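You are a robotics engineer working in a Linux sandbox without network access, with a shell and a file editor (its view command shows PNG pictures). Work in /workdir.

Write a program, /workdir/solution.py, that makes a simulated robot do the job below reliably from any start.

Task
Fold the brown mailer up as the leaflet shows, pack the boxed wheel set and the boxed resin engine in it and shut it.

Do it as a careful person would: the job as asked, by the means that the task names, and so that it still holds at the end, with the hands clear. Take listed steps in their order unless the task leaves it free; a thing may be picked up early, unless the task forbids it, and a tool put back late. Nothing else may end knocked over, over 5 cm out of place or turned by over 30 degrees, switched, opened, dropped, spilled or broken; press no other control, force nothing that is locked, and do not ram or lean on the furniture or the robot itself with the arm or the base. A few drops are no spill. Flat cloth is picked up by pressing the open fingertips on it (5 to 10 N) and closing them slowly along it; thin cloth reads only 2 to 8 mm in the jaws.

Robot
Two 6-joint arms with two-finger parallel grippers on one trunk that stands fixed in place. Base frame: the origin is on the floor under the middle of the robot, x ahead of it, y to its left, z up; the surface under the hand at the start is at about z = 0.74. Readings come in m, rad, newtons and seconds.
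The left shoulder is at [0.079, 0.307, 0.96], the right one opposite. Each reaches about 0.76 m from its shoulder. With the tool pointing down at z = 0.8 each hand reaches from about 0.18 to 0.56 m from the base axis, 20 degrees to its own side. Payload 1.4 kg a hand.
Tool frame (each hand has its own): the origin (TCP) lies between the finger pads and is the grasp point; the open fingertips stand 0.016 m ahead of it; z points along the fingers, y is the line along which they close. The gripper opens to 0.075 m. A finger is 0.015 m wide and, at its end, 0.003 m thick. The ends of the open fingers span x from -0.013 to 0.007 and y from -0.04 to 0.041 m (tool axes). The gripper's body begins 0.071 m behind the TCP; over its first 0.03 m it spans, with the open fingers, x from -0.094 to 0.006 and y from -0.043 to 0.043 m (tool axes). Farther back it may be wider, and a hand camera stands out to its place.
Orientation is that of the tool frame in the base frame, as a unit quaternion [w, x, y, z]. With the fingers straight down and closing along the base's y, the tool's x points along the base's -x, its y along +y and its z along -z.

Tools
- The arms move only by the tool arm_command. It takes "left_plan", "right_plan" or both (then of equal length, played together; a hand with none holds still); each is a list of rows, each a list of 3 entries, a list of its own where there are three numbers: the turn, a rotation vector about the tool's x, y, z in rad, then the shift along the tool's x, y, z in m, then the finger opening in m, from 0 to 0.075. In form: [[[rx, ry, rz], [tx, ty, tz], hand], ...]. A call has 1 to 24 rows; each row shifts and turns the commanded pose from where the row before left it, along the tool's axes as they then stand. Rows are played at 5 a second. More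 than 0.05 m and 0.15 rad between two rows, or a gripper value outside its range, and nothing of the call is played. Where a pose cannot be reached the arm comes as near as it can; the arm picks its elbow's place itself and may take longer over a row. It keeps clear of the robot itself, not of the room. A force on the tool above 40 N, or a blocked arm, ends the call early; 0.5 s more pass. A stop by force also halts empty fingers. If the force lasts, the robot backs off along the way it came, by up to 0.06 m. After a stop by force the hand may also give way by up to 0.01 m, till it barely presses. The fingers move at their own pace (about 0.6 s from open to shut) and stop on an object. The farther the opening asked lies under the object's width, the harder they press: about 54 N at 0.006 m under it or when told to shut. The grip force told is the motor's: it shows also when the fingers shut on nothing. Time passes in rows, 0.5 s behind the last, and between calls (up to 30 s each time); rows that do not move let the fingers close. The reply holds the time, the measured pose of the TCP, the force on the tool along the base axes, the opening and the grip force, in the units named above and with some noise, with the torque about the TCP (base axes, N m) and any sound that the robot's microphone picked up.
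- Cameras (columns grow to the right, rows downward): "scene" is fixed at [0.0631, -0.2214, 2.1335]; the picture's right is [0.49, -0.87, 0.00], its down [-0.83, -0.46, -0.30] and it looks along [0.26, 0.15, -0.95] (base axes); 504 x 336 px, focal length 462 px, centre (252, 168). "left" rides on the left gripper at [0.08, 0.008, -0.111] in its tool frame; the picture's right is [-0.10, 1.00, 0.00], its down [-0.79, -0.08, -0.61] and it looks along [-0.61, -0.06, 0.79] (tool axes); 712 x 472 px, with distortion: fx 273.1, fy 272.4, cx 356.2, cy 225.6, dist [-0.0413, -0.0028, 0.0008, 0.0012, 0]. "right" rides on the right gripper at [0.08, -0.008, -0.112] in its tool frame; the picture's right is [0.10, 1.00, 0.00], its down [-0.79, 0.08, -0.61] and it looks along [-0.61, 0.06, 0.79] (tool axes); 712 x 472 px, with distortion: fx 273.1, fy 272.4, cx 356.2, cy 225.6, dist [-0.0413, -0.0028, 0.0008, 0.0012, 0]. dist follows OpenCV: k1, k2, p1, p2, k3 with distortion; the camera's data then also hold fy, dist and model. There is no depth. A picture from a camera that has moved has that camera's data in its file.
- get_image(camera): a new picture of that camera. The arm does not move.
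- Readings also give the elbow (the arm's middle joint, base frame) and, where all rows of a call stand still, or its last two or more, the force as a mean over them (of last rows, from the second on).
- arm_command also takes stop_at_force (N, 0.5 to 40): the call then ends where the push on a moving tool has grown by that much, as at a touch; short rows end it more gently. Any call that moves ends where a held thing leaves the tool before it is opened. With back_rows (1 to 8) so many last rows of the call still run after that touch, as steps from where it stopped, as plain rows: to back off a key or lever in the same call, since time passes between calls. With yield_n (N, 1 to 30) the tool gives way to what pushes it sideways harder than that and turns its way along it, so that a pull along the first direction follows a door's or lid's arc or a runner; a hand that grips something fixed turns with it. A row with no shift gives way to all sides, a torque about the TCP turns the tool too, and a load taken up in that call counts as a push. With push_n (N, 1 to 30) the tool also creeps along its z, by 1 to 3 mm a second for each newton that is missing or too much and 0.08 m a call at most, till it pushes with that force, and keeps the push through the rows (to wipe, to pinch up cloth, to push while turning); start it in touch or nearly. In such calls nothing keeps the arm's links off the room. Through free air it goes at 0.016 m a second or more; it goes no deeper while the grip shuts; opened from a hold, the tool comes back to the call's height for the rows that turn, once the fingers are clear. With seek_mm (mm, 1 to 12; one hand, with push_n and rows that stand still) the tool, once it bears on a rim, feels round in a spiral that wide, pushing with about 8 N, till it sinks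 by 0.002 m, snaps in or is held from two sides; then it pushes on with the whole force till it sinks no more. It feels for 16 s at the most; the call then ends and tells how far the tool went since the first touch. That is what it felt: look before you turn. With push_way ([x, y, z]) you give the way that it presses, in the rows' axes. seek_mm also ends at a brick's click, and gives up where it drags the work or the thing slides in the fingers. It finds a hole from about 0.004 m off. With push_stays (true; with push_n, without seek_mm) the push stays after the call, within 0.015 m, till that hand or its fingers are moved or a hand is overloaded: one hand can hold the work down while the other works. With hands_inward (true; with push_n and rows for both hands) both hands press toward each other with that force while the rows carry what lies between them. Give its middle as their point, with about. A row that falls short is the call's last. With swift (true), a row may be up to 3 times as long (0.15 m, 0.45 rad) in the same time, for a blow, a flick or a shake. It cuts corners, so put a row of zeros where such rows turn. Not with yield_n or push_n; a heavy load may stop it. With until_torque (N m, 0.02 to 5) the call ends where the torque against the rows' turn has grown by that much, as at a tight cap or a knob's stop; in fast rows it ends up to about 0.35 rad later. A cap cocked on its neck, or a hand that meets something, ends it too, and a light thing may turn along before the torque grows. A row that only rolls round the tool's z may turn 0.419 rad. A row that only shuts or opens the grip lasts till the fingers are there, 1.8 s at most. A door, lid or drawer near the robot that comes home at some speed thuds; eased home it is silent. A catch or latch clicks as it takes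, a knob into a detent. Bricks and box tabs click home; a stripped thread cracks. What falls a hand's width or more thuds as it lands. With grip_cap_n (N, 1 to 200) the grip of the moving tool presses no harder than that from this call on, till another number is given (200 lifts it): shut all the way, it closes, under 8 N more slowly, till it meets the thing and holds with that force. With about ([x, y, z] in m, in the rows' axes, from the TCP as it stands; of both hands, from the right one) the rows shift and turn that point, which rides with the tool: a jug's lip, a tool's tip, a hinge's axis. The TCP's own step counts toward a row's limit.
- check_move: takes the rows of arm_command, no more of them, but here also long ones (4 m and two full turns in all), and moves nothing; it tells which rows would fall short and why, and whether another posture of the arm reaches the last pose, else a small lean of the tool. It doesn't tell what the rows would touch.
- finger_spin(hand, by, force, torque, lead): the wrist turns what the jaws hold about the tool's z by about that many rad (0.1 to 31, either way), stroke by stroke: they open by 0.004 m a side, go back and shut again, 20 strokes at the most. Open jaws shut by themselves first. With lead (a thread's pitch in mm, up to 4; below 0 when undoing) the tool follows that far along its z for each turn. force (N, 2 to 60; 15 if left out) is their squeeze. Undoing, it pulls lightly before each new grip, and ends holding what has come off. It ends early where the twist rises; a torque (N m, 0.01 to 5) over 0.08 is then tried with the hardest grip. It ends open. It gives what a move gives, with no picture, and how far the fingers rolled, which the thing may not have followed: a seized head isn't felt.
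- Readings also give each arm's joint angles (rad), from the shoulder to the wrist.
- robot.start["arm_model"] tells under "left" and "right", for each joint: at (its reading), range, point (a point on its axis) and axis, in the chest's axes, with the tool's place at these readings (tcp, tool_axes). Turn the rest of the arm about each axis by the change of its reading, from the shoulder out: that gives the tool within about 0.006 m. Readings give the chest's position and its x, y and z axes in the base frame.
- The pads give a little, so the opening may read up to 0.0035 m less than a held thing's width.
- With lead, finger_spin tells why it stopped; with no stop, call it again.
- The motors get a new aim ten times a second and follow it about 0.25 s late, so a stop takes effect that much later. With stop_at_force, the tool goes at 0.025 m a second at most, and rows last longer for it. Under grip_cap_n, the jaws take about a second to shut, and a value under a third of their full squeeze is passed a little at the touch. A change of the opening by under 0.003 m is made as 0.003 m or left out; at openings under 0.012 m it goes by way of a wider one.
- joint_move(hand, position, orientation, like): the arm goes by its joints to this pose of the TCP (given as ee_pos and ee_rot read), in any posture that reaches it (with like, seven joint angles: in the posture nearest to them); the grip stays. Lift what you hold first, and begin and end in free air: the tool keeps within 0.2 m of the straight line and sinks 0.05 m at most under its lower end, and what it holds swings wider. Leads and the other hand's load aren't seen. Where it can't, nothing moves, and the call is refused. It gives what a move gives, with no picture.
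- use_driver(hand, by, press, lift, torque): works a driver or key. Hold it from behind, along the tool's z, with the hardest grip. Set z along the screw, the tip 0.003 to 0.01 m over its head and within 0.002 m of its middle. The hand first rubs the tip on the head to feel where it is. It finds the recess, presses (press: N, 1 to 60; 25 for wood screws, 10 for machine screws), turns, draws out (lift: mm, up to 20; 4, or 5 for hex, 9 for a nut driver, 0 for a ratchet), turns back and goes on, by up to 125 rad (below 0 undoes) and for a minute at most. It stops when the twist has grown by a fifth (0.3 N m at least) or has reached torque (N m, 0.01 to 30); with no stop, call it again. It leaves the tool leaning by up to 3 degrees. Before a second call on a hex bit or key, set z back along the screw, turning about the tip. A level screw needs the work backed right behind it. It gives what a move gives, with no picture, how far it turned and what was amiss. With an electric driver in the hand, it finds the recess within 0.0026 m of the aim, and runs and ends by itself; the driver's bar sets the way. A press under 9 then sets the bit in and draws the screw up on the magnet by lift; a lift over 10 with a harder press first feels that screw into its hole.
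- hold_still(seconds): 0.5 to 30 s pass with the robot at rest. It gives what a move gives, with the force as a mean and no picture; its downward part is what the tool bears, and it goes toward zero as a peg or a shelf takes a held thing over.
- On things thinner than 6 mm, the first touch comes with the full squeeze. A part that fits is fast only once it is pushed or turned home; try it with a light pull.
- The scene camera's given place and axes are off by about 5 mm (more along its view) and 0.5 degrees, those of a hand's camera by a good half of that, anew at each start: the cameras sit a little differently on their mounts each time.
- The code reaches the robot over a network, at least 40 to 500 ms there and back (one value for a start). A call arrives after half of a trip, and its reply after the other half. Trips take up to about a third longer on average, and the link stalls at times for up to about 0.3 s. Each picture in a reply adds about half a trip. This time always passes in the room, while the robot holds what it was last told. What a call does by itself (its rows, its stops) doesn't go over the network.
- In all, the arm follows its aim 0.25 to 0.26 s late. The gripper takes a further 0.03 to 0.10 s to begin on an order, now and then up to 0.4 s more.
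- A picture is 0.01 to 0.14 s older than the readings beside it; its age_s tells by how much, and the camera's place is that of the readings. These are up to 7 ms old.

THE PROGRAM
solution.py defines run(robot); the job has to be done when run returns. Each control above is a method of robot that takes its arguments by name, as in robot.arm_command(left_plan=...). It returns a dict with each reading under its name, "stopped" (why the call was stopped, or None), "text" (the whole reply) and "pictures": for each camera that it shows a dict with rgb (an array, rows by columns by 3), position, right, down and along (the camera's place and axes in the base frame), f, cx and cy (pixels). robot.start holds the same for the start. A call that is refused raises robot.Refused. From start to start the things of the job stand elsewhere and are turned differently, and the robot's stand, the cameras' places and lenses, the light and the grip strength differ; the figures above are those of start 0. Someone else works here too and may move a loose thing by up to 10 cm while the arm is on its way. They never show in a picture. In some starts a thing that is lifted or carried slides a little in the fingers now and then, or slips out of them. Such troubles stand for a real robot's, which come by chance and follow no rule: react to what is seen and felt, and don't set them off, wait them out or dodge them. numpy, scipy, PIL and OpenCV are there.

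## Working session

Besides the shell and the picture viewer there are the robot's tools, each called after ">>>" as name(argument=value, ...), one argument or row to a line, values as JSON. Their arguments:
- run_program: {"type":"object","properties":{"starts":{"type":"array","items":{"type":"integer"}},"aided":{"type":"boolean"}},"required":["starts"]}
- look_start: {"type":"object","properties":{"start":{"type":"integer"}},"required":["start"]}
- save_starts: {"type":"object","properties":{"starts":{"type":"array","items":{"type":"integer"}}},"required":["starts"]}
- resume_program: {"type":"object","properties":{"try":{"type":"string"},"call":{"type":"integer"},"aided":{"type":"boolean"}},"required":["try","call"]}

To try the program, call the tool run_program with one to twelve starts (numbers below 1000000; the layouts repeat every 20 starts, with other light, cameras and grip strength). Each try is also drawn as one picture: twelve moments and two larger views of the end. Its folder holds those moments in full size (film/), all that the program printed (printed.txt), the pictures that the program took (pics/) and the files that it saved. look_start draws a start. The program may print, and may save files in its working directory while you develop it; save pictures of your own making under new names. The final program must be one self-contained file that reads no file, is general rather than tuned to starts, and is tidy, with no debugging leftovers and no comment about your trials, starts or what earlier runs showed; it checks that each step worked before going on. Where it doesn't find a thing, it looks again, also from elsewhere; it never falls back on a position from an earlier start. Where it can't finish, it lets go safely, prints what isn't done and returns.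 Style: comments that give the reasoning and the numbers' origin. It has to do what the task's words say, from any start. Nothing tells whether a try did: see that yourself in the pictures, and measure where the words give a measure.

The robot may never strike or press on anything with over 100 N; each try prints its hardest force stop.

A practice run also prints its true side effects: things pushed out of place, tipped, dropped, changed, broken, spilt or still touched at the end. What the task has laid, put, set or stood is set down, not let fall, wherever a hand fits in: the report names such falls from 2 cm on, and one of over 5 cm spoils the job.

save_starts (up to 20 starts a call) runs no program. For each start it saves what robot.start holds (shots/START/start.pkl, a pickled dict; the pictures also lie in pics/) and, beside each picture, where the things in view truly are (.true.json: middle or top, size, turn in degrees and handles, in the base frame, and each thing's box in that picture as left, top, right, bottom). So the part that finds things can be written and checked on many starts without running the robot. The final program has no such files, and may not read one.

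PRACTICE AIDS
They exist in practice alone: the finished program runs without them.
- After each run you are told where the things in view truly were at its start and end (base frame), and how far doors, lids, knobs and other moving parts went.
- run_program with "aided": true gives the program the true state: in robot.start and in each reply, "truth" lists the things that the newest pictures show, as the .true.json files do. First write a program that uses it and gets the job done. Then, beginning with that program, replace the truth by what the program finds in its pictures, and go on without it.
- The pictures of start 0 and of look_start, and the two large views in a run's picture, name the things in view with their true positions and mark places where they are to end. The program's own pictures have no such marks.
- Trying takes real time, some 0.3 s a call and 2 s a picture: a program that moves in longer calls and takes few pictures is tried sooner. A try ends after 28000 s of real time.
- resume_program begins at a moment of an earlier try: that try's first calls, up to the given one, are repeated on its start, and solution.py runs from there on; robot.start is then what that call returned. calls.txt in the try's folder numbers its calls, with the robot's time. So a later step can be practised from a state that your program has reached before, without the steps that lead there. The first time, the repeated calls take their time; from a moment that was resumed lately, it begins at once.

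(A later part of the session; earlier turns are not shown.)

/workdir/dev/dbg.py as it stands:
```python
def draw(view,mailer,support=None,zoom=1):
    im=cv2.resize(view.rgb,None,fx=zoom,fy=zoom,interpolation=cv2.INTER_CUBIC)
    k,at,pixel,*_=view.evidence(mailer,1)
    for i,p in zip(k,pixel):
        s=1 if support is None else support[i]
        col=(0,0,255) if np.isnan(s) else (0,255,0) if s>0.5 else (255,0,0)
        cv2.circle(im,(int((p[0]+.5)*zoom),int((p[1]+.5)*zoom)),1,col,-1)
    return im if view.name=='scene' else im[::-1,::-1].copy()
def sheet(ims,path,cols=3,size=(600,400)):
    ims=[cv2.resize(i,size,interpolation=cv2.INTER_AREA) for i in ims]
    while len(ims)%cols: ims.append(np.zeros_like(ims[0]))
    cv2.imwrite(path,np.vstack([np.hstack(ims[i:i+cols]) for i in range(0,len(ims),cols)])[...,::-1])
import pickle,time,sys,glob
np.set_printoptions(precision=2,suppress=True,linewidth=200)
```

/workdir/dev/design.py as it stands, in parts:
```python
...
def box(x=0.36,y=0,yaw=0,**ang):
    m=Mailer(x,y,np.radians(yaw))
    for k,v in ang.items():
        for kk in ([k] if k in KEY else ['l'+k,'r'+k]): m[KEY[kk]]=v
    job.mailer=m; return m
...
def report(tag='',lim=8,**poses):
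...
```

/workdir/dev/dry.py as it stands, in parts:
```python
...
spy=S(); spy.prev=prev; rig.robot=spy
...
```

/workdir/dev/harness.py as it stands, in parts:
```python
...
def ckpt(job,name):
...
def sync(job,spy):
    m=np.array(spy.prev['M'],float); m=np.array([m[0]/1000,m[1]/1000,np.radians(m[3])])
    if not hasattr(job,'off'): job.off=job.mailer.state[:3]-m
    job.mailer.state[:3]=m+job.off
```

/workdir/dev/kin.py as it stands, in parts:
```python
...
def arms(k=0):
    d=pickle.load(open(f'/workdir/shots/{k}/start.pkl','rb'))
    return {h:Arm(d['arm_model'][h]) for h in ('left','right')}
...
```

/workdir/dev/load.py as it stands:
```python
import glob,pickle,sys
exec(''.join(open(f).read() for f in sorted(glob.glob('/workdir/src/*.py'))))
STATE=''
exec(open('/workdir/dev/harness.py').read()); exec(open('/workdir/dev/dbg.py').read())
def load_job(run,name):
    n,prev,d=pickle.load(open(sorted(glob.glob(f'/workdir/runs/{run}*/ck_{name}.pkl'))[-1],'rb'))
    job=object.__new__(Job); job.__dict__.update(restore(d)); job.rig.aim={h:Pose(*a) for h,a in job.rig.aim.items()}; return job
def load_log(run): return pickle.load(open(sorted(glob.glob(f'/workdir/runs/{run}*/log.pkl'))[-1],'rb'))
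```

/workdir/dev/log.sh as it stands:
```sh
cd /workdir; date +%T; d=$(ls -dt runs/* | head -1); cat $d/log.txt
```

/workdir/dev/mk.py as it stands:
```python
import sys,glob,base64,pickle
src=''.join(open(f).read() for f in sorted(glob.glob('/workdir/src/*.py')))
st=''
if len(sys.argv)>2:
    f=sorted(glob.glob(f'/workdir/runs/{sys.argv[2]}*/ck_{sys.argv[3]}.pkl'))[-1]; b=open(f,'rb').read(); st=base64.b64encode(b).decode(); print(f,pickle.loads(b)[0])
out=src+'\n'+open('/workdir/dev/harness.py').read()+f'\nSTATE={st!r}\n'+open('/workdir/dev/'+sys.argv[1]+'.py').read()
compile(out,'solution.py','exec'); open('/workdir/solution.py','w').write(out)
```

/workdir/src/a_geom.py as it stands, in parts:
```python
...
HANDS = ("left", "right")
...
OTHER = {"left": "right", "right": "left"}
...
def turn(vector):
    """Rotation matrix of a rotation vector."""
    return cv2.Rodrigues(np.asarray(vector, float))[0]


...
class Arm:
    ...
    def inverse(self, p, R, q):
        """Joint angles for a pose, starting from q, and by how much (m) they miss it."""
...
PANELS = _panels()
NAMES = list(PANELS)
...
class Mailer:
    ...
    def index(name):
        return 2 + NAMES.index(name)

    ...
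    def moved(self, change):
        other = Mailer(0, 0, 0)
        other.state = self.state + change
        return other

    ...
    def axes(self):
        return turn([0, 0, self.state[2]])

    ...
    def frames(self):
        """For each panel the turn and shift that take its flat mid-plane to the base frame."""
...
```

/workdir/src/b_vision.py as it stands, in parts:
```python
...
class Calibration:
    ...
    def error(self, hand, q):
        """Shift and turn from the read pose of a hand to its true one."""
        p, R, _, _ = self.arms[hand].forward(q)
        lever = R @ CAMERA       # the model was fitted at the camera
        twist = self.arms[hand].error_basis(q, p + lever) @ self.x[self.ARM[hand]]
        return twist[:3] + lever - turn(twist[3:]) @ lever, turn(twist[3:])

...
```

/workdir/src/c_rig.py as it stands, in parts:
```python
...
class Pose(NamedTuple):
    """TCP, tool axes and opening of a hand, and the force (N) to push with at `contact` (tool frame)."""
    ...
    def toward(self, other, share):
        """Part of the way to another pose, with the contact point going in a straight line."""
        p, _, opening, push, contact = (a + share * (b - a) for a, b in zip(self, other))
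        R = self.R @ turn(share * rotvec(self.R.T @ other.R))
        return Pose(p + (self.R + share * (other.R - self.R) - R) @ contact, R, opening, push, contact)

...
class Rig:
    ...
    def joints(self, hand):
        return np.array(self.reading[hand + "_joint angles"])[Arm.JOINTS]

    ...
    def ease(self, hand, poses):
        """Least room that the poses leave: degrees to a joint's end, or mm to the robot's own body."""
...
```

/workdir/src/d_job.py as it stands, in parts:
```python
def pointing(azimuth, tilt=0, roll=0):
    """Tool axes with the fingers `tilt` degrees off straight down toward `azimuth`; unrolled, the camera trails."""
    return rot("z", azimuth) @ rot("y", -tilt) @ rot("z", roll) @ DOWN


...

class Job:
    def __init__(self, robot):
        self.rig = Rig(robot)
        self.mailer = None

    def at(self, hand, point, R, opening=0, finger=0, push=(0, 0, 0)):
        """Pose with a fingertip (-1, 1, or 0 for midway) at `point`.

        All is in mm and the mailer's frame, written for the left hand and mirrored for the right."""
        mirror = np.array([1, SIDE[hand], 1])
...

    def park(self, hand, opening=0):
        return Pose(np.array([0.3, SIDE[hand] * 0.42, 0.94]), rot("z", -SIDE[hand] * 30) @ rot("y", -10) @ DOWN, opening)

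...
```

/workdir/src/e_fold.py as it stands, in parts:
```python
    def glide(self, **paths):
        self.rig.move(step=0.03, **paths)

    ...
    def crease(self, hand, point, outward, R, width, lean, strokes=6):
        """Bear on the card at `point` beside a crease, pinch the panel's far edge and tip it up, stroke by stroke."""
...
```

```bash
cd /workdir && cat src/b_vision.py
```

```text
# --------------------------------------------------------------------------- pictures

class View:
    """A picture with its camera; `q` and `tool` are the readings of the arm that carries it."""

    def __init__(self, name, picture, q=None, tool=None):
        self.name, self.q, self.tool = name, q, tool
        self.rgb = np.asarray(picture["rgb"])
        self.focal = np.array([picture["f"], picture.get("fy", picture["f"])])
        self.centre = np.array([picture["cx"], picture["cy"]]) - 0.5
        self.dist = np.asarray(picture.get("dist", np.zeros(5)), float)
        axes = np.array([picture["right"], picture["down"], picture["along"]]).T
        self.told = np.array(picture["position"], float), turn(rotvec(axes))
        self.eye, self.axes = self.told
        colour = self.rgb.astype(np.float32)
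        self.log = np.log((colour[..., 0] + colour[..., 1]) / 2 + 8)
        # Card and wood are warm in colour. The robot's grey parts and the leaflet are not.
        soft = cv2.GaussianBlur(colour, (0, 0), 1.0)
        foreign = ((soft[..., 0] < 60) | (soft[..., 0] - soft[..., 2] < 26)).astype(np.uint8)
        foreign = cv2.morphologyEx(foreign, cv2.MORPH_OPEN, np.ones((5, 5), np.uint8))
        self.usable = 1 - cv2.dilate(foreign, np.ones((7, 7), np.uint8))

    def correct(self, twist):
        """Put the camera at its told pose, shifted and turned by twist."""
        self.eye, self.axes = self.told[0] + twist[:3], turn(twist[3:]) @ self.told[1]

    def project(self, points):
        """Pixels of points; those out of the lens's field go far off the picture."""
        c = (points - self.eye) @ self.axes
        xy = c[..., :2] / np.maximum(c[..., 2:], 1e-3)
        x, y, r2 = xy[..., 0], xy[..., 1], dot(xy, xy)
        k1, k2, p1, p2, k3 = self.dist
        gain = 1 + r2 * (k1 + r2 * (k2 + r2 * k3))
        bent = np.stack([x * gain + 2 * p1 * x * y + p2 * (r2 + 2 * x * x),
                         y * gain + p1 * (r2 + 2 * y * y) + 2 * p2 * x * y], -1)
        return np.where(((r2 < 4) & (c[..., 2] > 0.01))[..., None], bent * self.focal + self.centre, -1000.0)

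    @staticmethod
    def sample(image, pixels, how=cv2.INTER_LINEAR):
        grid = pixels.astype(np.float32).reshape(pixels.shape[0], -1, 2)
        return cv2.remap(image, grid, None, how).reshape(pixels.shape[:-1] + image.shape[2:])

    def evidence(self, mailer, reach):
        """How much the picture looks like an edge at up to `reach` pixels across each visible mark."""
        k, at, normal, face = mailer.marks(self.eye)
        sight = unit(self.eye - at)
        crease = MARK_CREASE[k]
        cut_shows = (dot(sight, normal) > 0.12) & ~crease
        at = at + face * (np.sign(dot(sight, face)) * ~cut_shows * CARD / 2 * MM)[:, None]
        pixel = self.project(at)
        along = unit(self.project(at + np.cross(face, normal) * MM) - pixel)
        across = along[:, ::-1] * [-1, 1]
        across *= np.sign(dot(self.project(at + normal * MM) - pixel, across))[:, None]
        offsets = np.arange(-reach - 6, reach + 6.1, 0.5)
        line = pixel[:, None] + offsets[:, None] * across[:, None]
        profile = np.mean([self.sample(self.log, line + i * along[:, None]) for i in (-1.5, -0.5, 0.5, 1.5)], 0)
        usable = self.sample(self.usable, line, cv2.INTER_NEAREST)
        usable = cv2.erode(usable, np.ones((1, 9), np.uint8))
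        # Flat on the table, a far edge is a step to the brighter wood, a near edge a thin dark
        # line (the cut face) and a crease a wide, faint one.
        step = gaussian_filter1d(profile, 1.6, order=1) * 6
        thin = gaussian_filter1d(profile, 2.2, order=2) * 14
        wide = gaussian_filter1d(profile, 4.0, order=2) * 60
        strength = np.where(crease[:, None], wide, np.where(cut_shows[:, None], thin, step))
        strength = np.tanh(np.maximum(strength, 0) / 0.15) * usable
        return k, at, pixel, across, offsets[12:-12], strength[:, 12:-12], usable[:, len(offsets) // 2] > 0

    def slopes(self, mailer, k, at, pixel, across):
        """Pixels that each mark moves across its edge with the camera's twist and the mailer's state."""
        g = np.stack([dot(self.project(at + e * 1e-4) - pixel, across) for e in np.eye(3)], 1) / 1e-4
        g[np.abs(g).max(1) > 1e5] = 0
        return np.hstack([-g, -np.cross(at - self.eye, g), dot(mailer.motion(k, at), g[:, None])])


def fit(view, mailer, mean, cov, start=None, widths=(8, 5, 3, 2, 1.4, 1.2)):
    """Fit [camera twist, change of the mailer's state], with a Gaussian prior, to the picture's edges.

    Returns the values, the picture's information on them and, for each mark, how well it found
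    an edge (nan where it is hidden)."""
    z = (mean if start is None else start).copy()
    for width in widths:
        view.correct(z[:6])
        shape = mailer.moved(z[6:])
        k, at, pixel, across, offsets, strength, usable = view.evidence(shape, int(2.5 * width) + 1)
        J = view.slopes(shape, k, at, pixel, across)
        before, after = np.roll(strength, 1, 1), np.roll(strength, -1, 1)
        peaks = ((strength >= before) & (strength > after)) * strength ** 2
        places = offsets + np.clip((before - after) / 4 / np.minimum(before + after - 2 * strength, -1e-9), -0.25, 0.25)
        z0 = z
        for _ in range(5):
            pull = peaks * np.exp(-0.5 * ((places - (J @ (z - z0))[:, None]) / width) ** 2)
            total = pull.sum(1)
            found = total / (total + 0.1)
            # Neighbouring marks err alike, so about ten of them count as one measurement.
            weighted = J.T * found / (10 * width ** 2)
            info = weighted @ J
            target = weighted @ ((pull * places).sum(1) / (total + 1e-9) + J @ (z0 - mean))
            z = mean + cov @ np.linalg.solve(info @ cov + np.eye(len(z)), target)
    view.correct(z[:6])
    support = np.full(len(MARK_PANEL), np.nan)
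    support[k[usable]] = found[usable]
    return z, info, support


def search_blank(view):
    """The likeliest (x, y, yaw) of the flat blank, by matching edge directions on the table's plane."""
    cell = 0.003
    xs, ys = np.arange(-0.1, 0.9, cell), np.arange(-0.65, 0.65, cell)
    plane = np.stack(np.broadcast_arrays(xs[:, None], ys, TABLE + CARD * MM), -1)
    pixels = view.project(plane)
    flat = cv2.GaussianBlur(view.sample(cv2.GaussianBlur(view.log, (0, 0), 0.7), pixels), (0, 0), 0.8)
    usable = cv2.erode(view.sample(view.usable, pixels, cv2.INTER_NEAREST), np.ones((7, 7), np.uint8))
    gx, gy = np.gradient(flat)
    slope = gx + 1j * gy
    # Doubling the angle makes both signs of an edge alike; the wide mean takes out the wood's grain.
    field = slope ** 2 / (np.abs(slope) ** 2 + 0.015 ** 2) * usable
    field = np.dstack([field.real, field.imag]).astype(np.float32)
    field = (cv2.GaussianBlur(field, (0, 0), 1.2) - cv2.GaussianBlur(field, (0, 0), 6)) * usable[..., None]
    spectrum = np.fft.fft2(field[..., 0] + 1j * field[..., 1], (360, 450))
    best = (-np.inf,)
    for yaw in np.radians(np.arange(-60, 61, 2.5)):
        R = turn([0, 0, yaw])
        cells = np.round(MARK_AT @ R.T / cell).astype(int)
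        pattern = np.zeros(spectrum.shape, complex)
        pattern[cells[:, 0], cells[:, 1]] = (MARK_NORMAL @ R.T @ [1, 1j, 0]) ** 2
        match = np.fft.ifft2(spectrum * np.conj(np.fft.fft2(pattern))).real[:len(xs), :len(ys)]
        i, j = np.unravel_index(match.argmax(), match.shape)
        best = max(best, (match[i, j], xs[i], ys[j], yaw))
    return best


def find_fingertip(view, expected):
    """The pixel of a dark fingertip before a bright ground near `expected`, or None."""
    u, v = np.round(expected).astype(int) - 24
    zoom = 4
    patch = cv2.resize(view.rgb[v:v + 48, u:u + 48, 0].astype(np.float32), None, fx=zoom, fy=zoom)
    dark, ground = np.percentile(patch, 3), np.median(patch[:20 * zoom])
    _, labels, stats, _ = cv2.connectedComponentsWithStats((patch < (dark + ground) / 2).astype(np.uint8))
    if ground < 2 * dark or len(stats) < 2:
        return None
    rows, columns = np.nonzero(labels == 1 + stats[1:, cv2.CC_STAT_AREA].argmax())
    top = rows < rows.min() + 3 * zoom
    # The top three rows of a clean tip are four to seven pixels wide.
    if rows.min() == 0 or not 9 < top.sum() / zoom ** 2 < 24 or (rows < rows.min() + 10 * zoom).sum() > 130 * zoom ** 2:
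        return None
    return np.array([u, v - 1.7]) + (np.array([columns[top].mean(), rows[top].mean()]) + 0.5) / zoom - 0.5


class Calibration:
    """A Kalman filter over the arms' errors, the cameras' mounts and the flat blank's place."""

    ARM = {"left": slice(0, 15), "right": slice(15, 30)}
    MOUNT = {"left": slice(30, 36), "right": slice(36, 42), "scene": slice(42, 48)}
    PLACE = slice(48, 51)
    PLAY = np.radians([0.2, 0.15, 0.15, 0.25, 0.25, 0.35])   # backlash, anew in each picture
    FINGERTIPS = np.array([[0.005, -0.0398, 0.0165], [0.005, 0.0398, 0.0165]])

    def __init__(self, arms):
        self.arms = arms
        mount = np.r_[[0.003] * 3, [0.005] * 3]
        self.x = np.zeros(51)
        self.cov = np.diag(np.r_[Arm.SPREAD, Arm.SPREAD, mount, mount, 2.5 * mount, 0.03, 0.03, 0.08] ** 2)

    def basis(self, view):
        """The camera's twist for each entry of the state, and the covariance of the rest of it."""
        A, play = np.zeros((6, 51)), np.zeros((6, 6))
        if view.name == "scene":
            A[:, self.MOUNT["scene"]] = np.eye(6)
        else:
            arm = self.arms[view.name]
            A[:, self.ARM[view.name]] = arm.error_basis(view.q, view.told[0])
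            A[:, self.MOUNT[view.name]] = np.kron(np.eye(2), view.tool[1])
            play = arm.jacobian(view.q, view.told[0]) * self.PLAY
        return A, play @ play.T

    def error(self, hand, q):
        """Shift and turn from the read pose of a hand to its true one."""
        p, R, _, _ = self.arms[hand].forward(q)
        lever = R @ CAMERA       # the model was fitted at the camera
        twist = self.arms[hand].error_basis(q, p + lever) @ self.x[self.ARM[hand]]
        return twist[:3] + lever - turn(twist[3:]) @ lever, turn(twist[3:])

    def learn_mount(self, view):
        """Where the open fingertips show in the picture tells how the camera sits on the hand."""
        p, R = view.tool
        tips = p + self.FINGERTIPS @ R.T

        def pixels(mount):
            view.correct(np.kron(np.eye(2), R) @ mount)
            return view.project(tips).ravel()

        expected = pixels(np.zeros(6))
        seen = [find_fingertip(view, e) for e in expected.reshape(2, 2)]
        if any(s is None for s in seen):
            return False
        H = np.zeros((4, 51))
        H[:, self.MOUNT[view.name]] = np.array([pixels(e * 1e-3) - expected for e in np.eye(6)]).T / 1e-3
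        surprise = np.ravel(seen) - expected - H @ self.x
        S = H @ self.cov @ H.T + 0.4 ** 2 * np.eye(4)
        if surprise @ np.linalg.solve(S, surprise) > 25:
            return False
        gain = self.cov @ H.T @ np.linalg.inv(S)
        self.x, self.cov = self.x + gain @ surprise, self.cov - gain @ S @ gain.T
        return True

    def match(self, view, blank):
        """Fit the flat blank from several first guesses. Returns the marks' support and the new x, cov."""
        camera, play = self.basis(view)
        A = np.zeros((6 + len(blank.state), 51))
        A[:6], A[6:9, self.PLACE] = camera, np.eye(3)
        mean, cov = A @ self.x, A @ self.cov @ A.T
        cov[:6, :6] += play
        results = [fit(view, blank, mean, cov, start) for start in first_guesses(view, blank, mean, cov)]
        z, info, support = max(results, key=lambda result: np.nansum(result[2]))
        A, cov, info = A[:9], cov[:9, :9], info[:9, :9]
        gain = self.cov @ A.T @ np.linalg.inv(cov)
        shrink = cov - np.linalg.inv(np.linalg.inv(cov) + info)
        return support, self.x + gain @ (z - mean)[:9], self.cov - gain @ shrink @ gain.T


def first_guesses(view, mailer, mean, cov, count=3):
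    """The prior's mean, and those of many draws from the prior that put the most marks on edges."""
    view.correct(mean[:6])
    shape = mailer.moved(mean[6:])
    reach = 60
    k, at, pixel, across, _, strength, _ = view.evidence(shape, reach)
    J = view.slopes(shape, k, at, pixel, across)
    values, vectors = np.linalg.eigh(cov)
    root = vectors * np.sqrt(np.maximum(values, 0))
    random = np.random.default_rng(0)
    draws = random.standard_normal((3000, len(mean)))
    for blur, jitter in ((4, 0.3), (3, 0.15), (2, 0.08), (1.5, 0)):
        soft = gaussian_filter1d(strength, 2 * blur) - gaussian_filter1d(strength, 8 * blur)
        soft[:, [0, -1]] = 0
        cells = np.clip(2 * (draws @ (J @ root).T + reach) + 0.5, 0, 4 * reach).astype(int)
        draws = draws[np.argsort(-soft[np.arange(len(k)), cells].sum(1))[:40]]
        if jitter:
            draws = np.repeat(draws, 50, 0) + jitter * random.standard_normal((2000, len(mean)))
    return [mean] + [mean + root @ d for d in draws[:count * 8:8]]
```

```bash
cd /workdir && python3 dev/mk.py x1 027 flat && python3 dev/dry.py | head -8; cat > dev/d1.py <<'E'
exec(open('/workdir/dev/design.py').read())
for x in (0.27,0.30,0.33,0.36):
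  box(x)
  for t in (10,20,30):
    s=''
    for pt,out,leans in(((82,-79),(0,-1),(-2,55)),((82,79),(0,1),(-2,45,55))):
      o=np.array([*out,0]); R=pointing(0,t); f=-np.sign(R[:,1]@o)
      for d,z in [(-2,70),(-2,30)]+[(l,1) for l in leans]:
        P=at('left',(*pt,z),turn(np.cross(o,[0,0,1])*np.radians(d))@R,63,f,(0,0,-18*(z<2)))
        s+=' %4.0f'%rig.ease('left',[P])
      s+=' |'
    print(x,t,s)
E
python3 dev/d1.py
```

```text
/workdir/runs/027_start16/ck_flat.pkl 36
UNREACHABLE [['j3:16', 'j3:32']] self.glide(**{hand: [pose(-2, 75, 0, z) for z in ( < job.crease(h,(82,-79),(0,-1),pointing(0,30),63,55)
dry ok, 157 s
0.27 10    16   23   28   22 |   45   41   38   21  -70 |
0.27 20    31   38   23   -7 |   34   31    7   30   16 |
0.27 30    24   23   -3  -32 |   24   21  -24   10   13 |
0.3 10   -10   -0   10   41 |   50   49   45   16 -135 |
0.3 20    25   30   35   21 |   41   38   33   28    2 |
0.3 30    41   45   25   -5 |   30   27    4   37   26 |
0.33 10   -40  -35  -29   49 |   47   54   53  -14  -99 |
0.33 20     7   16   22   39 |   48   45   40   25  -31 |
0.33 30    33   37   42   22 |   36   34   29   37   25 |
0.36 10   -18  -51  -45   50 |   43   50   53  -39  -99 |
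0.36 20   -31  -17   -7   46 |   56   53   48   21  -62 |
0.36 30    21   26   31   38 |   43   41   36   37   23 |
```

```bash
cd /workdir && cat > dev/d1.py <<'E'
exec(open('/workdir/dev/load.py').read())
job=load_job('027','flat'); rig=job.rig
print(job.mailer.state[:3])
for h in HANDS:
    a=rig.aim[h]; print(a.p, np.degrees(rig.joints(h)))
    R=pointing(0,30); o=np.array([0,-1,0]); f=-np.sign(R[:,1]@o)
    b=job.at(h,(82,-79,70),R,75,f); q=rig.joints(h)
    for s in np.linspace(0,1,11):
        P=Pose(*a).toward(b,s); sh,tw=rig.calibration.error(h,q); q,miss=rig.arms[h].inverse(P.p-sh,tw.T@P.R,q); print(round(s,1),P.p.round(3),np.degrees(q).round(),round(miss*1000,1))
print(np.degrees(rig.arms['left'].limits))
E
python3 dev/d1.py
```

```text
[ 0.36 -0.01  0.04]
[0.3  0.42 0.94] [-22.69   2.12 110.29  65.49  81.99 -52.2 ]
0.0 [0.3  0.42 0.94] [-23.   2. 110.  66.  82. -53.] 0.0
0.1 [0.31 0.37 0.93] [-13.   0. 115.  59.  82. -39.] 0.1
0.2 [0.33 0.31 0.92] [ -2.   0. 118.  53.  84. -25.] 0.1
0.3 [0.34 0.26 0.91] [  9.   3. 118.  47.  87. -11.] 0.1
0.4 [0.36 0.2  0.89] [ 18.   7. 116.  43.  90.   1.] 0.1
0.5 [0.37 0.15 0.88] [ 26.  14. 111.  40.  94.  11.] 0.1
0.6 [0.39 0.09 0.87] [ 33.  21. 104.  38.  98.  21.] 0.1
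0.7 [0.4  0.04 0.86] [ 39.  30.  94.  39. 102.  29.] 0.1
0.8 [ 0.41 -0.01  0.85] [ 43.  40.  81.  43. 105.  36.] 0.0
0.9 [ 0.43 -0.07  0.84] [ 47.  52.  62.  50. 109.  43.] 0.0
1.0 [ 0.44 -0.12  0.83] [ 51.  74.  24.  67. 112.  49.] 0.0
[ 0.3  -0.42  0.94] [-23.72  -1.6  113.9   61.99  82.39 -52.88]
0.0 [ 0.3  -0.42  0.94] [-24.  -1. 113.  62.  82. -53.] 0.0
0.1 [ 0.31 -0.37  0.93] [-13.  -4. 118.  56.  83. -39.] 0.1
0.2 [ 0.33 -0.31  0.92] [ -2.  -4. 121.  50.  85. -25.] 0.1
0.3 [ 0.34 -0.26  0.91] [  9.  -1. 122.  44.  88. -12.] 0.1
0.4 [ 0.35 -0.21  0.89] [ 19.   3. 120.  39.  91.  -0.] 0.1
0.5 [ 0.37 -0.15  0.88] [ 27.  10. 116.  35.  95.  10.] 0.1
0.6 [ 0.38 -0.1   0.87] [ 34.  17. 110.  33.  98.  20.] 0.1
0.7 [ 0.39 -0.05  0.86] [ 40.  26. 101.  33. 102.  27.] 0.1
0.8 [0.41 0.   0.85] [ 45.  35.  89.  35. 106.  34.] 0.1
0.9 [0.42 0.06 0.84] [ 48.  46.  74.  40. 109.  40.] 0.0
1.0 [0.43 0.11 0.83] [ 52.  60.  51.  49. 112.  46.] 0.0
[[-148.  173.]
 [ -88.  118.]
 [   2.  175.]
 [ -88.   88.]
 [   2.  178.]
 [-118.  118.]]
```

```bash
cd /workdir && cat > dev/x1.py <<'E'
def experiment(job,spy):
    rig=job.rig; at=job.at
    spy.verbose=True
    for h in HANDS:
        sync(job,spy)
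        job.crease(h,(82,79),(0,1),pointing(0,27),63,48)
        job.glide(**{h:job.park(h)}); ckpt(job,h)
E
python3 dev/mk.py x1 027 flat && python3 dev/dry.py | head -8
```

```text
/workdir/runs/027_start16/ck_flat.pkl 36
dry ok, 151 s
```

>>> resume_program(
  try="027_start16",
  call=36,
  aided=true,
)

```text
start 16: the program ran to its end; ended at 179 s after 52 calls; force stops 0; side effects: none; picture: runs/035_start16/film.png
truly, at the start (base frame, m): brown mailer middle [0.39, -0.045, 0.741], turned -90.0 degrees; boxed wheel set middle [0.571, 0.189, 0.749], turned -130.0 degrees; brown mailer inside top [0.394, -0.045, 0.743], turned -90.0 degrees; boxed resin engine middle [0.573, -0.282, 0.749], turned -49.0 degrees; brown mailer right inner wall middle [0.39, -0.239, 0.741], turned to 0.0 degrees (shut 90.0, open 0.0); brown mailer right wall top middle [0.39, -0.205, 0.741], turned to 0.0 degrees (shut 90.0, open 0.0); brown mailer right front ear middle [0.303, -0.16, 0.741], turned to -0.0 degrees (shut 90.0, open 0.0); brown mailer left inner wall middle [0.389, 0.149, 0.741], turned to 0.0 degrees (shut 90.0, open 0.0); folded blue t-shirt middle [0.56, 0.653, 0.771], turned -89.0 degrees; brown mailer right outer wall middle [0.39, -0.17, 0.741], turned to -0.0 degrees (shut 90.0, open 0.0); folded blue t-shirt middle [0.563, 0.657, 0.75], turned -91.0 degrees; brown mailer left wall top middle [0.389, 0.115, 0.741], turned to 0.0 degrees (shut 90.0, open 0.0)
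truly, at the end (base frame, m): brown mailer middle [0.377, -0.025, 0.742], turned -88.0 degrees; boxed wheel set middle [0.571, 0.189, 0.749], turned -130.0 degrees; brown mailer inside top [0.381, -0.025, 0.743], turned -88.0 degrees; boxed resin engine middle [0.573, -0.282, 0.749], turned -49.0 degrees; brown mailer right inner wall middle [0.385, -0.219, 0.742], turned to 0.1 degrees (shut 90.0, open 0.0); brown mailer right wall top middle [0.383, -0.185, 0.742], turned to 0.1 degrees (shut 90.0, open 0.0); brown mailer left inner wall middle [0.369, 0.169, 0.743], turned to 0.2 degrees (shut 90.0, open 0.0); brown mailer right front ear middle [0.295, -0.144, 0.742], turned to 0.0 degrees (shut 90.0, open 0.0); brown mailer right outer wall middle [0.382, -0.15, 0.742], turned to 0.1 degrees (shut 90.0, open 0.0); brown mailer left wall top middle [0.37, 0.135, 0.742], turned to 0.3 degrees (shut 90.0, open 0.0); brown mailer left outer wall middle [0.372, 0.1, 0.742], turned to 0.5 degrees (shut 90.0, open 0.0); brown mailer right back ear middle [0.467, -0.123, 0.764], turned to 62.1 degrees (shut 90.0, open 0.0); brown mailer left front ear middle [0.285, 0.086, 0.742], turned to 0.1 degrees (shut 90.0, open 0.0); folded blue t-shirt middle [0.56, 0.653, 0.771], turned -89.0 degrees; folded blue t-shirt middle [0.563, 0.657, 0.75], turned -91.0 degrees; brown mailer left back ear middle [0.459, 0.081, 0.763], turned to 58.7 degrees (shut 90.0, open 0.0)
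truly, parts that move: brown mailer right inner wall turns from 90 (shut) to 0 (open) degrees: 0 at the start, 0 to 0.2 on the way, 0.1 at the end; brown mailer right wall top turns from 90 (shut) to 0 (open) degrees: 0 at the start, 0 to 0.3 on the way, 0.1 at the end; brown mailer right front ear turns from 90 (shut) to 0 (open) degrees: -0 at the start, -0 to -0 on the way, 0 at the end; brown mailer left inner wall turns from 90 (shut) to 0 (open) degrees: 0 at the start, 0 to 0.2 on the way, 0.2 at the end; brown mailer right outer wall turns from 90 (shut) to 0 (open) degrees: -0 at the start, -0 to 0.3 on the way, 0.1 at the end; brown mailer left wall top turns from 90 (shut) to 0 (open) degrees: 0 at the start, 0 to 0.3 on the way, 0.3 at the end; brown mailer left outer wall turns from 90 (shut) to 0 (open) degrees: 0 at the start, 0 to 0.5 on the way, 0.5 at the end; brown mailer left front ear turns from 90 (shut) to 0 (open) degrees: 0 at the start, 0 to 0.1 on the way, 0.1 at the end
```

```bash
sh /workdir/dev/log.sh
```

```text
12:33:26
37  L 82,80,15|82,155,12 F-0.0,-0.1,-0.0 g75/0  
38  L 78,82,-1|78,157,-3 F0.0,-0.4,-18.3 g75/0 M=(355,-8,1,2,0) 
39  L 78,85,-1|78,145,-3 F0.3,-0.3,-18.5 g61/7 M=(355,-6,1,2,0) 
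40  L 78,84,-1|78,145,-2 F0.3,-0.4,-18.8 g61/7  
41  L 78,83,-1|78,144,-1 F0.5,-0.9,-19.6 g61/6 lbe=1 
42  L 78,86,-1|77,143,0 F0.9,-1.6,-20.7 g57/16 lbe=3 
43  L 79,88,-1|78,145,2 F0.3,-1.1,-19.2 g57/13 lbe=5 
44  L 77,85,1|77,117,37 F0.3,-0.5,-17.3 g48/0 M=(355,-9,1,1,0) lbe=20 
45  L 79,89,1|79,160,25 F-0.4,-1.1,-12.7 g74/0 M=(354,-8,1,1,0) 
46  L 79,90,-0|79,165,0 F0.6,-1.9,-16.4 g75/0 lbe=15 
47  L 78,91,-1|77,140,-1 F0.9,-1.1,-20.0 g50/8 lbe=14 
48  L 78,90,-0|77,140,2 F0.5,-1.4,-19.9 g50/7 lbe=18 
49  L 75,86,1|75,117,37 F0.5,-0.7,-18.2 g47/9 lbe=66 
50  L 77,90,2|78,160,26 F0.1,-1.3,-13.7 g74/0 lbe=26 
51  L 77,92,-0|77,166,2 F0.7,-2.3,-17.2 g74/0 lbe=17 
52  L 76,91,-0|75,140,0 F1.2,-1.7,-21.4 g50/16 M=(354,-7,1,1,0) lbe=14 
53  L 76,92,-0|75,141,3 F0.8,-1.7,-20.7 g49/11 lbe=16 
54  L 74,86,1|74,117,37 F0.5,-0.6,-18.1 g48/8 M=(353,-6,1,0,0) lbe=64 
55  L 77,87,1|77,158,25 F0.5,-1.0,-13.6 g74/0 M=(352,-9,1,-1,0) lbe=30 
56  L 77,88,-0|78,162,-0 F0.8,-1.6,-16.3 g75/0 lbe=25 
57  L 77,87,-1|76,134,-1 F1.1,-1.3,-20.5 g47/10 M=(352,-8,1,-1,0) 
58  L 76,88,-0|76,135,2 F0.5,-1.1,-19.7 g47/9 lbe=28 
59  L 73,84,3|74,111,35 F0.9,0.1,-18.8 g41/9 lbe=80 
60  L 75,86,1|76,156,24 F0.9,-0.7,-13.8 g74/0 lbe=38 
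61  L 75,87,-1|75,161,-0 F0.8,-1.5,-16.4 g74/0  
62  L 74,87,-0|73,126,-1 F1.4,-1.0,-20.8 g39/0 lbe=44 
63  L 74,87,-0|74,99,-1 F1.3,-0.7,-20.2 g12/0 lbe=77 
64  L 74,88,-0 F0.9,-0.3,-19.5 g2/13 M=(356,-11,1,2,0) lbe=91 
65  L 84,54,0|83,65,9 F3.0,5.0,-8.9 g13/15 M=(372,-45,0,3,0) lbe=114 B=3 
66  L 88,57,1|88,131,16 F-0.7,2.3,-9.5 g75/0 M=(371,-44,1,2,0) lbe=60 lw=1 B=0 
67  L 88,55,75|88,128,90 F0.1,0.3,0.5 g75/0 M=(371,-44,0,2,0) 
68  L -48,432,184 F0.1,-0.2,-0.1  
CKPT left 68
69  R 78,79,14|78,154,12 F-0.0,-0.0,-0.0 g75/0  
70  R 75,80,-1|75,155,-4 F0.3,-0.2,-18.3 g75/0 M=(371,-44,1,2,0) 
71  R 76,82,-1|75,145,-3 F0.7,-0.3,-18.9 g63/7 M=(371,-47,1,2,0) 
72  R 75,83,-1|75,146,0 F0.7,-0.4,-19.0 g63/7 rbe=4 
73  R 78,82,1|78,118,41 F0.3,-0.0,-17.7 g54/0 rbe=23 
74  R 78,86,2|78,156,25 F0.6,-0.9,-13.5 g74/0  
75  R 77,87,-0|77,161,-0 F0.9,-1.6,-16.0 g74/0  
76  R 75,87,-1|74,141,-2 F1.1,-0.7,-19.8 g54/8 rbe=24 
77  R 75,87,-1|74,141,1 F1.0,-1.1,-19.6 g54/6 rbe=28 
78  R 77,86,1|77,116,35 F-0.1,-0.7,-17.1 g45/0 rbe=79 
79  R 77,90,1|78,160,25 F0.7,-1.2,-13.6 g74/0 rbe=38 
80  R 76,90,-0|76,165,1 F1.2,-2.4,-16.9 g74/0  
81  R 75,91,-1|74,135,-1 F1.5,-1.2,-20.4 g44/0  
82  R 75,91,-1|74,123,-1 F1.3,-0.9,-20.1 g32/0 rbe=54 
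83  R 75,91,-1|75,104,-1 F1.2,-1.2,-20.0 g14/0 rbe=77 
84  R 75,93,-1 F0.9,-1.1,-19.7 g2/13 M=(371,-48,1,2,0) rbe=93 
85  R 84,66,3|84,75,10 F3.0,3.8,-8.5 g12/17 M=(378,-24,1,1,0) rbe=118 B=1 lbe=59 lw=0 
86  R 84,72,1|84,144,20 F-0.3,1.0,-11.3 g75/0 M=(377,-25,1,2,0) rbe=62 B=0 
87  R 82,71,76|82,144,95 F0.0,0.3,-0.0 g75/0  
88  R -93,373,183 F0.2,-0.0,0.1  
CKPT right 88
CKPT end 88
```

```bash
cd /workdir && python3 - <<'E'
import re
s=open('src/d_job.py').read()
s=s.replace('''class Job:
''','''def edgewise(azimuth, camera):
    """Tool axes with the fingers in a panel's plane toward `azimuth`, the camera to their left (1) or right (-1)."""
    return pointing(azimuth, 90, -90 * camera)


class Job:
''')
s=s.replace('''    def park(self''','''    def on(self, hand, panel, point, R, opening=0, finger=0, push=(0, 0, 0), **folds):
        """As `at`, for a place on the flat blank that is carried along by `panel` as the creases stand, or as `folds` say."""
        def full(name):
            name = name.replace("_", " ")
            return name if name in PANELS else f"{OTHER[hand]} {name[4:]}" if name.startswith("far") else f"{hand} {name}"

        shape = self.mailer.moved(0)
        for name, degrees in folds.items():
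            shape[full(name)] = degrees
        carry, origin = (part[NAMES.index(full(panel))] for part in shape.frames())
        carry = carry @ shape.axes.T
        flat = self.at(hand, point, R, opening, finger, push)
        return flat._replace(p=origin + carry @ (flat.p - shape.origin), R=carry @ flat.R)

    def park(self''')
open('src/d_job.py','w').write(s)
E
cat > dev/d1.py <<'E'
exec(open('/workdir/dev/design.py').read())
on=job.on
print(edgewise(-90,-1).round(2))
for x in (0.275,0.31,0.36):
  for t0 in (-25,-15):
    print('x',x,'t0',t0)
    for B,be in((0,60),(0,90),(30,90),(60,90),(75,90)):
        box(x+(0.36-x)*min(1,B/60),B=B,rbe=60,lbe=be); report((B,be),left=on('left','back ear',(78,103,0),edgewise(-90+t0,-1),3))
E
python3 dev/d1.py
```

```text
[[-1.  0.  0.]
 [-0.  0. -1.]
 [-0. -1. -0.]]
x 0.275 t0 -25
(0, 60) |L j4:27 table:7(f+1@0) B:6(f+1@0) lbe:0(f+1@40)
(0, 90) |L j4:13 B:8(f+1@-8) lbe:0(f-1@26)
(30, 90) |L j4:48 B:8(f+1@-8) lbe:0(f-1@26)
(60, 90) |L j3:54 B:8(f+1@-8) lbe:0(f-1@26)
(75, 90) |L j3:39 B:8(f+1@-8) lbe:0(f-1@26)
x 0.275 t0 -15
(0, 60) |L j4:45 B:7(f+1@0) lbe:0(f+1@37)
(0, 90) |L j4:27 lbe:0(f-1@0)
(30, 90) |L j4:62 lbe:0(f-1@0)
(60, 90) |L j3:44 lbe:0(f-1@0)
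(75, 90) |L j3:33 table:-3(cam@118) F:-4(cam@121) lfe:-4(cam@122) lbe:0(f-1@0)
x 0.31 t0 -25
(0, 60) |L j4:18 table:7(f+1@0) B:6(f+1@0) lbe:0(f+1@40)
(0, 90) |L j4:-5 B:8(f+1@-8) lbe:0(f-1@26)
(30, 90) |L j4:46 B:8(f+1@-8) lbe:0(f-1@26)
(60, 90) |L j3:54 B:8(f+1@-8) lbe:0(f-1@26)
(75, 90) |L j3:39 B:8(f+1@-8) lbe:0(f-1@26)
x 0.31 t0 -15
(0, 60) |L j4:38 B:7(f+1@0) lbe:0(f+1@37)
(0, 90) |L j4:20 lbe:0(f-1@0)
(30, 90) |L j4:60 lbe:0(f-1@0)
(60, 90) |L j3:44 lbe:0(f-1@0)
(75, 90) |L j3:33 table:-3(cam@118) F:-4(cam@121) lfe:-4(cam@122) lbe:0(f-1@0)
x 0.36 t0 -25
(0, 60) |L j4:-30 table:7(f+1@0) B:6(f+1@0) lbe:0(f+1@40)
(0, 90) |L j4:-85 B:8(f+1@-8) lbe:0(f-1@26)
(30, 90) |L j4:42 B:8(f+1@-8) lbe:0(f-1@26)
(60, 90) |L j3:54 B:8(f+1@-8) lbe:0(f-1@26)
(75, 90) |L j3:39 B:8(f+1@-8) lbe:0(f-1@26)
x 0.36 t0 -15
(0, 60) |L j4:25 B:7(f+1@0) lbe:0(f+1@37)
(0, 90) |L j4:-11 lbe:0(f-1@0)
(30, 90) |L j4:57 lbe:0(f-1@0)
(60, 90) |L j3:44 lbe:0(f-1@0)
(75, 90) |L j3:33 table:-3(cam@118) F:-4(cam@121) lfe:-4(cam@122) lbe:0(f-1@0)
```

```bash
cd /workdir && cat > dev/d1.py <<'E'
exec(open('/workdir/dev/design.py').read())
on=job.on
for pt in ((85,108),(92,112)):
  for t0 in (-42,-50):
    print(pt,'t0',t0)
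    for B,be,g in((27,60,30),(27,90,3),(60,90,3),(83,90,3),(92,90,3),(92,70,3)):
        box(0.35,B=B,rbe=60,lbe=be,F=80,fe=60,i=20); report((B,be),left=on('left','back ear',(*pt,0),edgewise(-90+t0,-1),g),lim=12)
E
python3 dev/d1.py
```

```text
(85, 108) t0 -42
(27, 60) |L j4:18 lw:-6(u+1@80)
(27, 90) |L j4:6 B:11(f+1@-11) L:9(u+1@68) lbe:0(f-1@25) lw:9(u+1@68)
(60, 90) |L j4:62 B:11(f+1@-11) L:9(u+1@68) lbe:0(f-1@25) lw:9(u+1@68)
(83, 90) |L j3:44 B:11(f+1@-11) L:9(u+1@68) lbe:0(f-1@25) lw:9(u+1@68)
(92, 90) |L j3:35 B:11(f+1@-11) L:9(u+1@68) lfe:11(u+1@55) lbe:0(f-1@25) lw:9(u+1@68)
(92, 70) |L j3:28 B:9(f+1@0) L:10(u-1@74) lbe:0(f-1@0) lw:1(u+1@74)
(85, 108) t0 -50
(27, 60) |L j4:-52 B:12(f-1@14) L:1(palm@86) T:10(palm@96) lw:-6(palm@92)
(27, 90) |L j4:-96 B:10(f+1@23) L:-6(u-1@76) T:6(palm@100) lbe:0(f-1@27) lw:-6(u-1@77)
(60, 90) |L j4:51 B:10(f+1@23) L:-6(u-1@76) T:6(palm@100) lbe:0(f-1@27) lw:-6(u-1@77)
(83, 90) |L j3:51 B:10(f+1@23) L:-6(u-1@76) T:6(palm@100) lbe:0(f-1@27) lw:-6(u-1@77)
(92, 90) |L j3:42 B:10(f+1@23) L:-6(u-1@76) T:6(palm@100) lbe:0(f-1@27) lw:-6(u-1@77)
(92, 70) |L j3:36 B:8(f+1@23) L:-3(u-1@74) T:8(palm@96) lbe:0(f-1@25) lw:-4(palm@90)
(92, 112) t0 -42
(27, 60) |L j4:15 lw:-4(u+1@73)
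(27, 90) |L j4:3 lbe:0(f-1@17)
(60, 90) |L j4:60 lbe:0(f-1@17)
(83, 90) |L j3:43 lbe:0(f-1@17)
(92, 90) |L j3:35 lbe:0(f-1@17)
(92, 70) |L j3:28 lbe:0(f-1@14) lw:4(u+1@68)
(92, 112) t0 -50
(27, 60) |L j4:-47 L:3(palm@83) T:8(palm@87) lw:-5(u+1@83)
(27, 90) |L j4:-98 L:-2(u-1@74) T:4(palm@92) lbe:0(f-1@19) lw:-2(u-1@75)
(60, 90) |L j4:49 L:-2(u-1@74) T:4(palm@92) lbe:0(f-1@19) lw:-2(u-1@75)
(83, 90) |L j3:51 L:-2(u-1@74) T:4(palm@92) lbe:0(f-1@19) lw:-2(u-1@75)
(92, 90) |L j3:41 L:-2(u-1@74) T:4(palm@92) lbe:0(f-1@19) lw:-2(u-1@75)
(92, 70) |L j3:35 B:12(f+1@8) L:0(u-1@73) T:8(palm@87) lbe:0(f+1@19) lw:-6(u+1@81)
```

```bash
cd /workdir && cat > dev/d1.py <<'E'
exec(open('/workdir/dev/design.py').read())
on=job.on
for pt,t0 in (((91,126),-38),((88,126),-35)):
    print(pt,'t0',t0)
    for B,be,g in((27,60,26),(27,60,3),(50,55,3),(80,30,3),(90,0,3),(115,0,3),(138,0,3),(85,60,3),(85,115,3),(80,60,26),(80,0,26)):
        box(0.35,B=B,rbe=0,lbe=be,F=80,fe=60,i=10,t=10); report((B,be),left=on('left','back ear',(*pt,0),edgewise(-90+t0,-1),g),lim=14)
E
python3 dev/d1.py
```

```text
(91, 126) t0 -38
(27, 60) |L j4:24 lbe:12(f-1@18) lw:12(u+1@58)
(27, 60) |L j4:24 lbe:0(f-1@15)
(50, 55) |L j4:62 lbe:0(f-1@20) lw:13(u+1@59)
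(80, 30) |L j3:41 lbe:0(f-1@19) lw:-2(u+1@71)
(90, 0) |L j5:37 lbe:0(f+1@8) lw:0(u+1@69)
(115, 0) |L j3:29 lbe:0(f+1@8) lw:0(u+1@69)
(138, 0) |L j4:6 body19 table:3(cam@118) lfe:10(f-1@19) lbe:0(f-1@13) li:9(palm@111) lw:0(u-1@65)
(85, 60) |L j3:26 lfe:11(f-1@38) lbe:0(f+1@8)
(85, 115) |L j5:42 F:11(cam@106) lbe:0(f-1@20)
(80, 60) |L j3:31 lbe:12(f-1@16) lw:12(u+1@58)
(80, 0) |L j5:35 lbe:12(f+1@9) lw:8(palm@78)
(88, 126) t0 -35
(27, 60) |L j4:31 lbe:12(f+1@23)
(27, 60) |L j4:31 lbe:0(f+1@15)
(50, 55) |L j5:64 lbe:0(f+1@8)
(80, 30) |L j3:38 lbe:0(f+1@15) lw:-0(u+1@70)
(90, 0) |L j5:34 lbe:0(f+1@8) lw:0(u+1@69)
(115, 0) |L j3:30 table:7(cam@118) lbe:0(f+1@0) lw:0(u+1@68)
(138, 0) |L j4:6 body23 table:-4(cam@118) lfe:12(f-1@18) lbe:0(f-1@14) li:5(palm@111) lw:0(u-1@70)
(85, 60) |L j3:23 lfe:10(f-1@38) lbe:0(f+1@8)
(85, 115) |L j5:39 F:11(cam@111) lbe:0(f-1@22)
(80, 60) |L j3:28 lbe:12(f+1@23)
(80, 0) |L j5:32 table:14(cam@118) lbe:12(f-1@11) lw:10(palm@75)
```

```bash
cd /workdir && cat > dev/d1.py <<'E'
exec(open('/workdir/dev/design.py').read())
on=job.on
for pt,t0 in (((90,130),-31),((88,128),-29)):
    print(pt,'t0',t0)
    for B,be,g in((27,45,26),(27,55,3),(50,50,3),(80,25,3),(90,0,3),(115,-3,3),(136,-10,3),(85,60,3),(85,115,3),(80,60,26),(80,0,26)):
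        box(0.35,B=B,rbe=0,lbe=be,F=80,fe=60,i=10,t=10); report((B,be),left=on('left','back ear',(*pt,0),edgewise(-90+t0,-1),g),lim=14)
print('stroke 1')
for x in (0.275,0.35):
  for t0 in (-10,-20):
    for B,be in((0,45),(0,55),(30,65),(70,70)):
        box(x+(0.35-x)*min(1,B/60),B=B,lbe=be); report((x,t0,B,be),left=on('left','back ear',(82,118,0),edgewise(-90+t0,-1),26 if be==45 else 3),lim=14)
E
python3 dev/d1.py
```

```text
(90, 130) t0 -31
(27, 45) |L j4:35 lbe:12(f+1@9) lw:14(u+1@65)
(27, 55) |L j4:37 lbe:0(f+1@14)
(50, 50) |L j5:59 lbe:0(f-1@11)
(80, 25) |L j3:38 lbe:0(f-1@0) lw:8(u+1@51)
(90, 0) |L j5:30 table:9(cam@118) lbe:0(f+1@8) lw:4(u+1@47)
(115, -3) |L j5:32 table:3(cam@118) lbe:0(f+1@10) lw:4(u+1@47)
(136, -10) |L j3:23 lbe:0(f+1@0) li:11(palm@89) lw:5(u-1@46)
(85, 60) |L j3:19 lfe:6(f-1@38) lbe:0(f+1@0)
(85, 115) |L j5:35 lbe:0(f-1@17)
(80, 60) |L j3:23 lfe:13(f-1@46) lbe:12(f+1@16)
(80, 0) |L j5:28 table:5(cam@118) lbe:12(f-1@8) lw:12(f-1@50)
(88, 128) t0 -29
(27, 45) |L j4:40 lbe:12(f-1@23)
(27, 55) |L j4:42 lbe:0(f-1@17)
(50, 50) |L j3:57 lbe:0(f-1@14)
(80, 25) |L j3:37 table:12(cam@118) lbe:0(f-1@0) lw:8(u+1@51)
(90, 0) |L j5:28 table:2(cam@118) lbe:0(f+1@8) lw:5(u+1@47)
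(115, -3) |L j5:30 table:-3(cam@118) lbe:0(f-1@8) lw:5(u+1@47)
(136, -10) |L j6:21 table:10(cam@118) lbe:0(f-1@0) li:10(palm@91) lw:6(u-1@47)
(85, 60) |L j3:18 lfe:5(f-1@45) lbe:0(f+1@11)
(85, 115) |L j5:33 lbe:0(f-1@20)
(80, 60) |L j3:22 lfe:11(f-1@46) lbe:12(f-1@17)
(80, 0) |L j5:27 table:-2(cam@118) lbe:12(f-1@7) lw:12(f-1@50)
stroke 1
(0.275, -10, 0, 45) |L j5:42 table:9(f+1@0) lbe:12(f+1@16)
(0.275, -10, 0, 55) |L j5:52 lbe:0(f-1@23)
(0.275, -10, 30, 65) |L j3:48 lbe:0(f+1@25)
(0.275, -10, 70, 70) |L j3:19 table:1(cam@118) lfe:1(cam@115) lbe:0(f+1@18)
(0.275, -20, 0, 45) |L j4:35 table:8(f+1@0) lbe:12(f+1@20)
(0.275, -20, 0, 55) |L j4:34 lbe:0(f+1@19)
(0.275, -20, 30, 65) |L j3:61 lbe:0(f-1@15)
(0.275, -20, 70, 70) |L j3:26 lbe:0(f+1@22)
(0.35, -10, 0, 45) |L j4:39 table:9(f+1@0) lbe:12(f+1@16)
(0.35, -10, 0, 55) |L j4:37 lbe:0(f-1@23)
(0.35, -10, 30, 65) |L j3:58 lbe:0(f+1@25)
(0.35, -10, 70, 70) |L j3:19 table:1(cam@118) lfe:1(cam@115) lbe:0(f+1@18)
(0.35, -20, 0, 45) |L j4:14 table:8(f+1@0) lbe:12(f+1@20)
(0.35, -20, 0, 55) |L j4:14 lbe:0(f+1@19)
(0.35, -20, 30, 65) |L j4:64 lbe:0(f+1@28)
(0.35, -20, 70, 70) |L j3:26 lbe:0(f+1@22)
```

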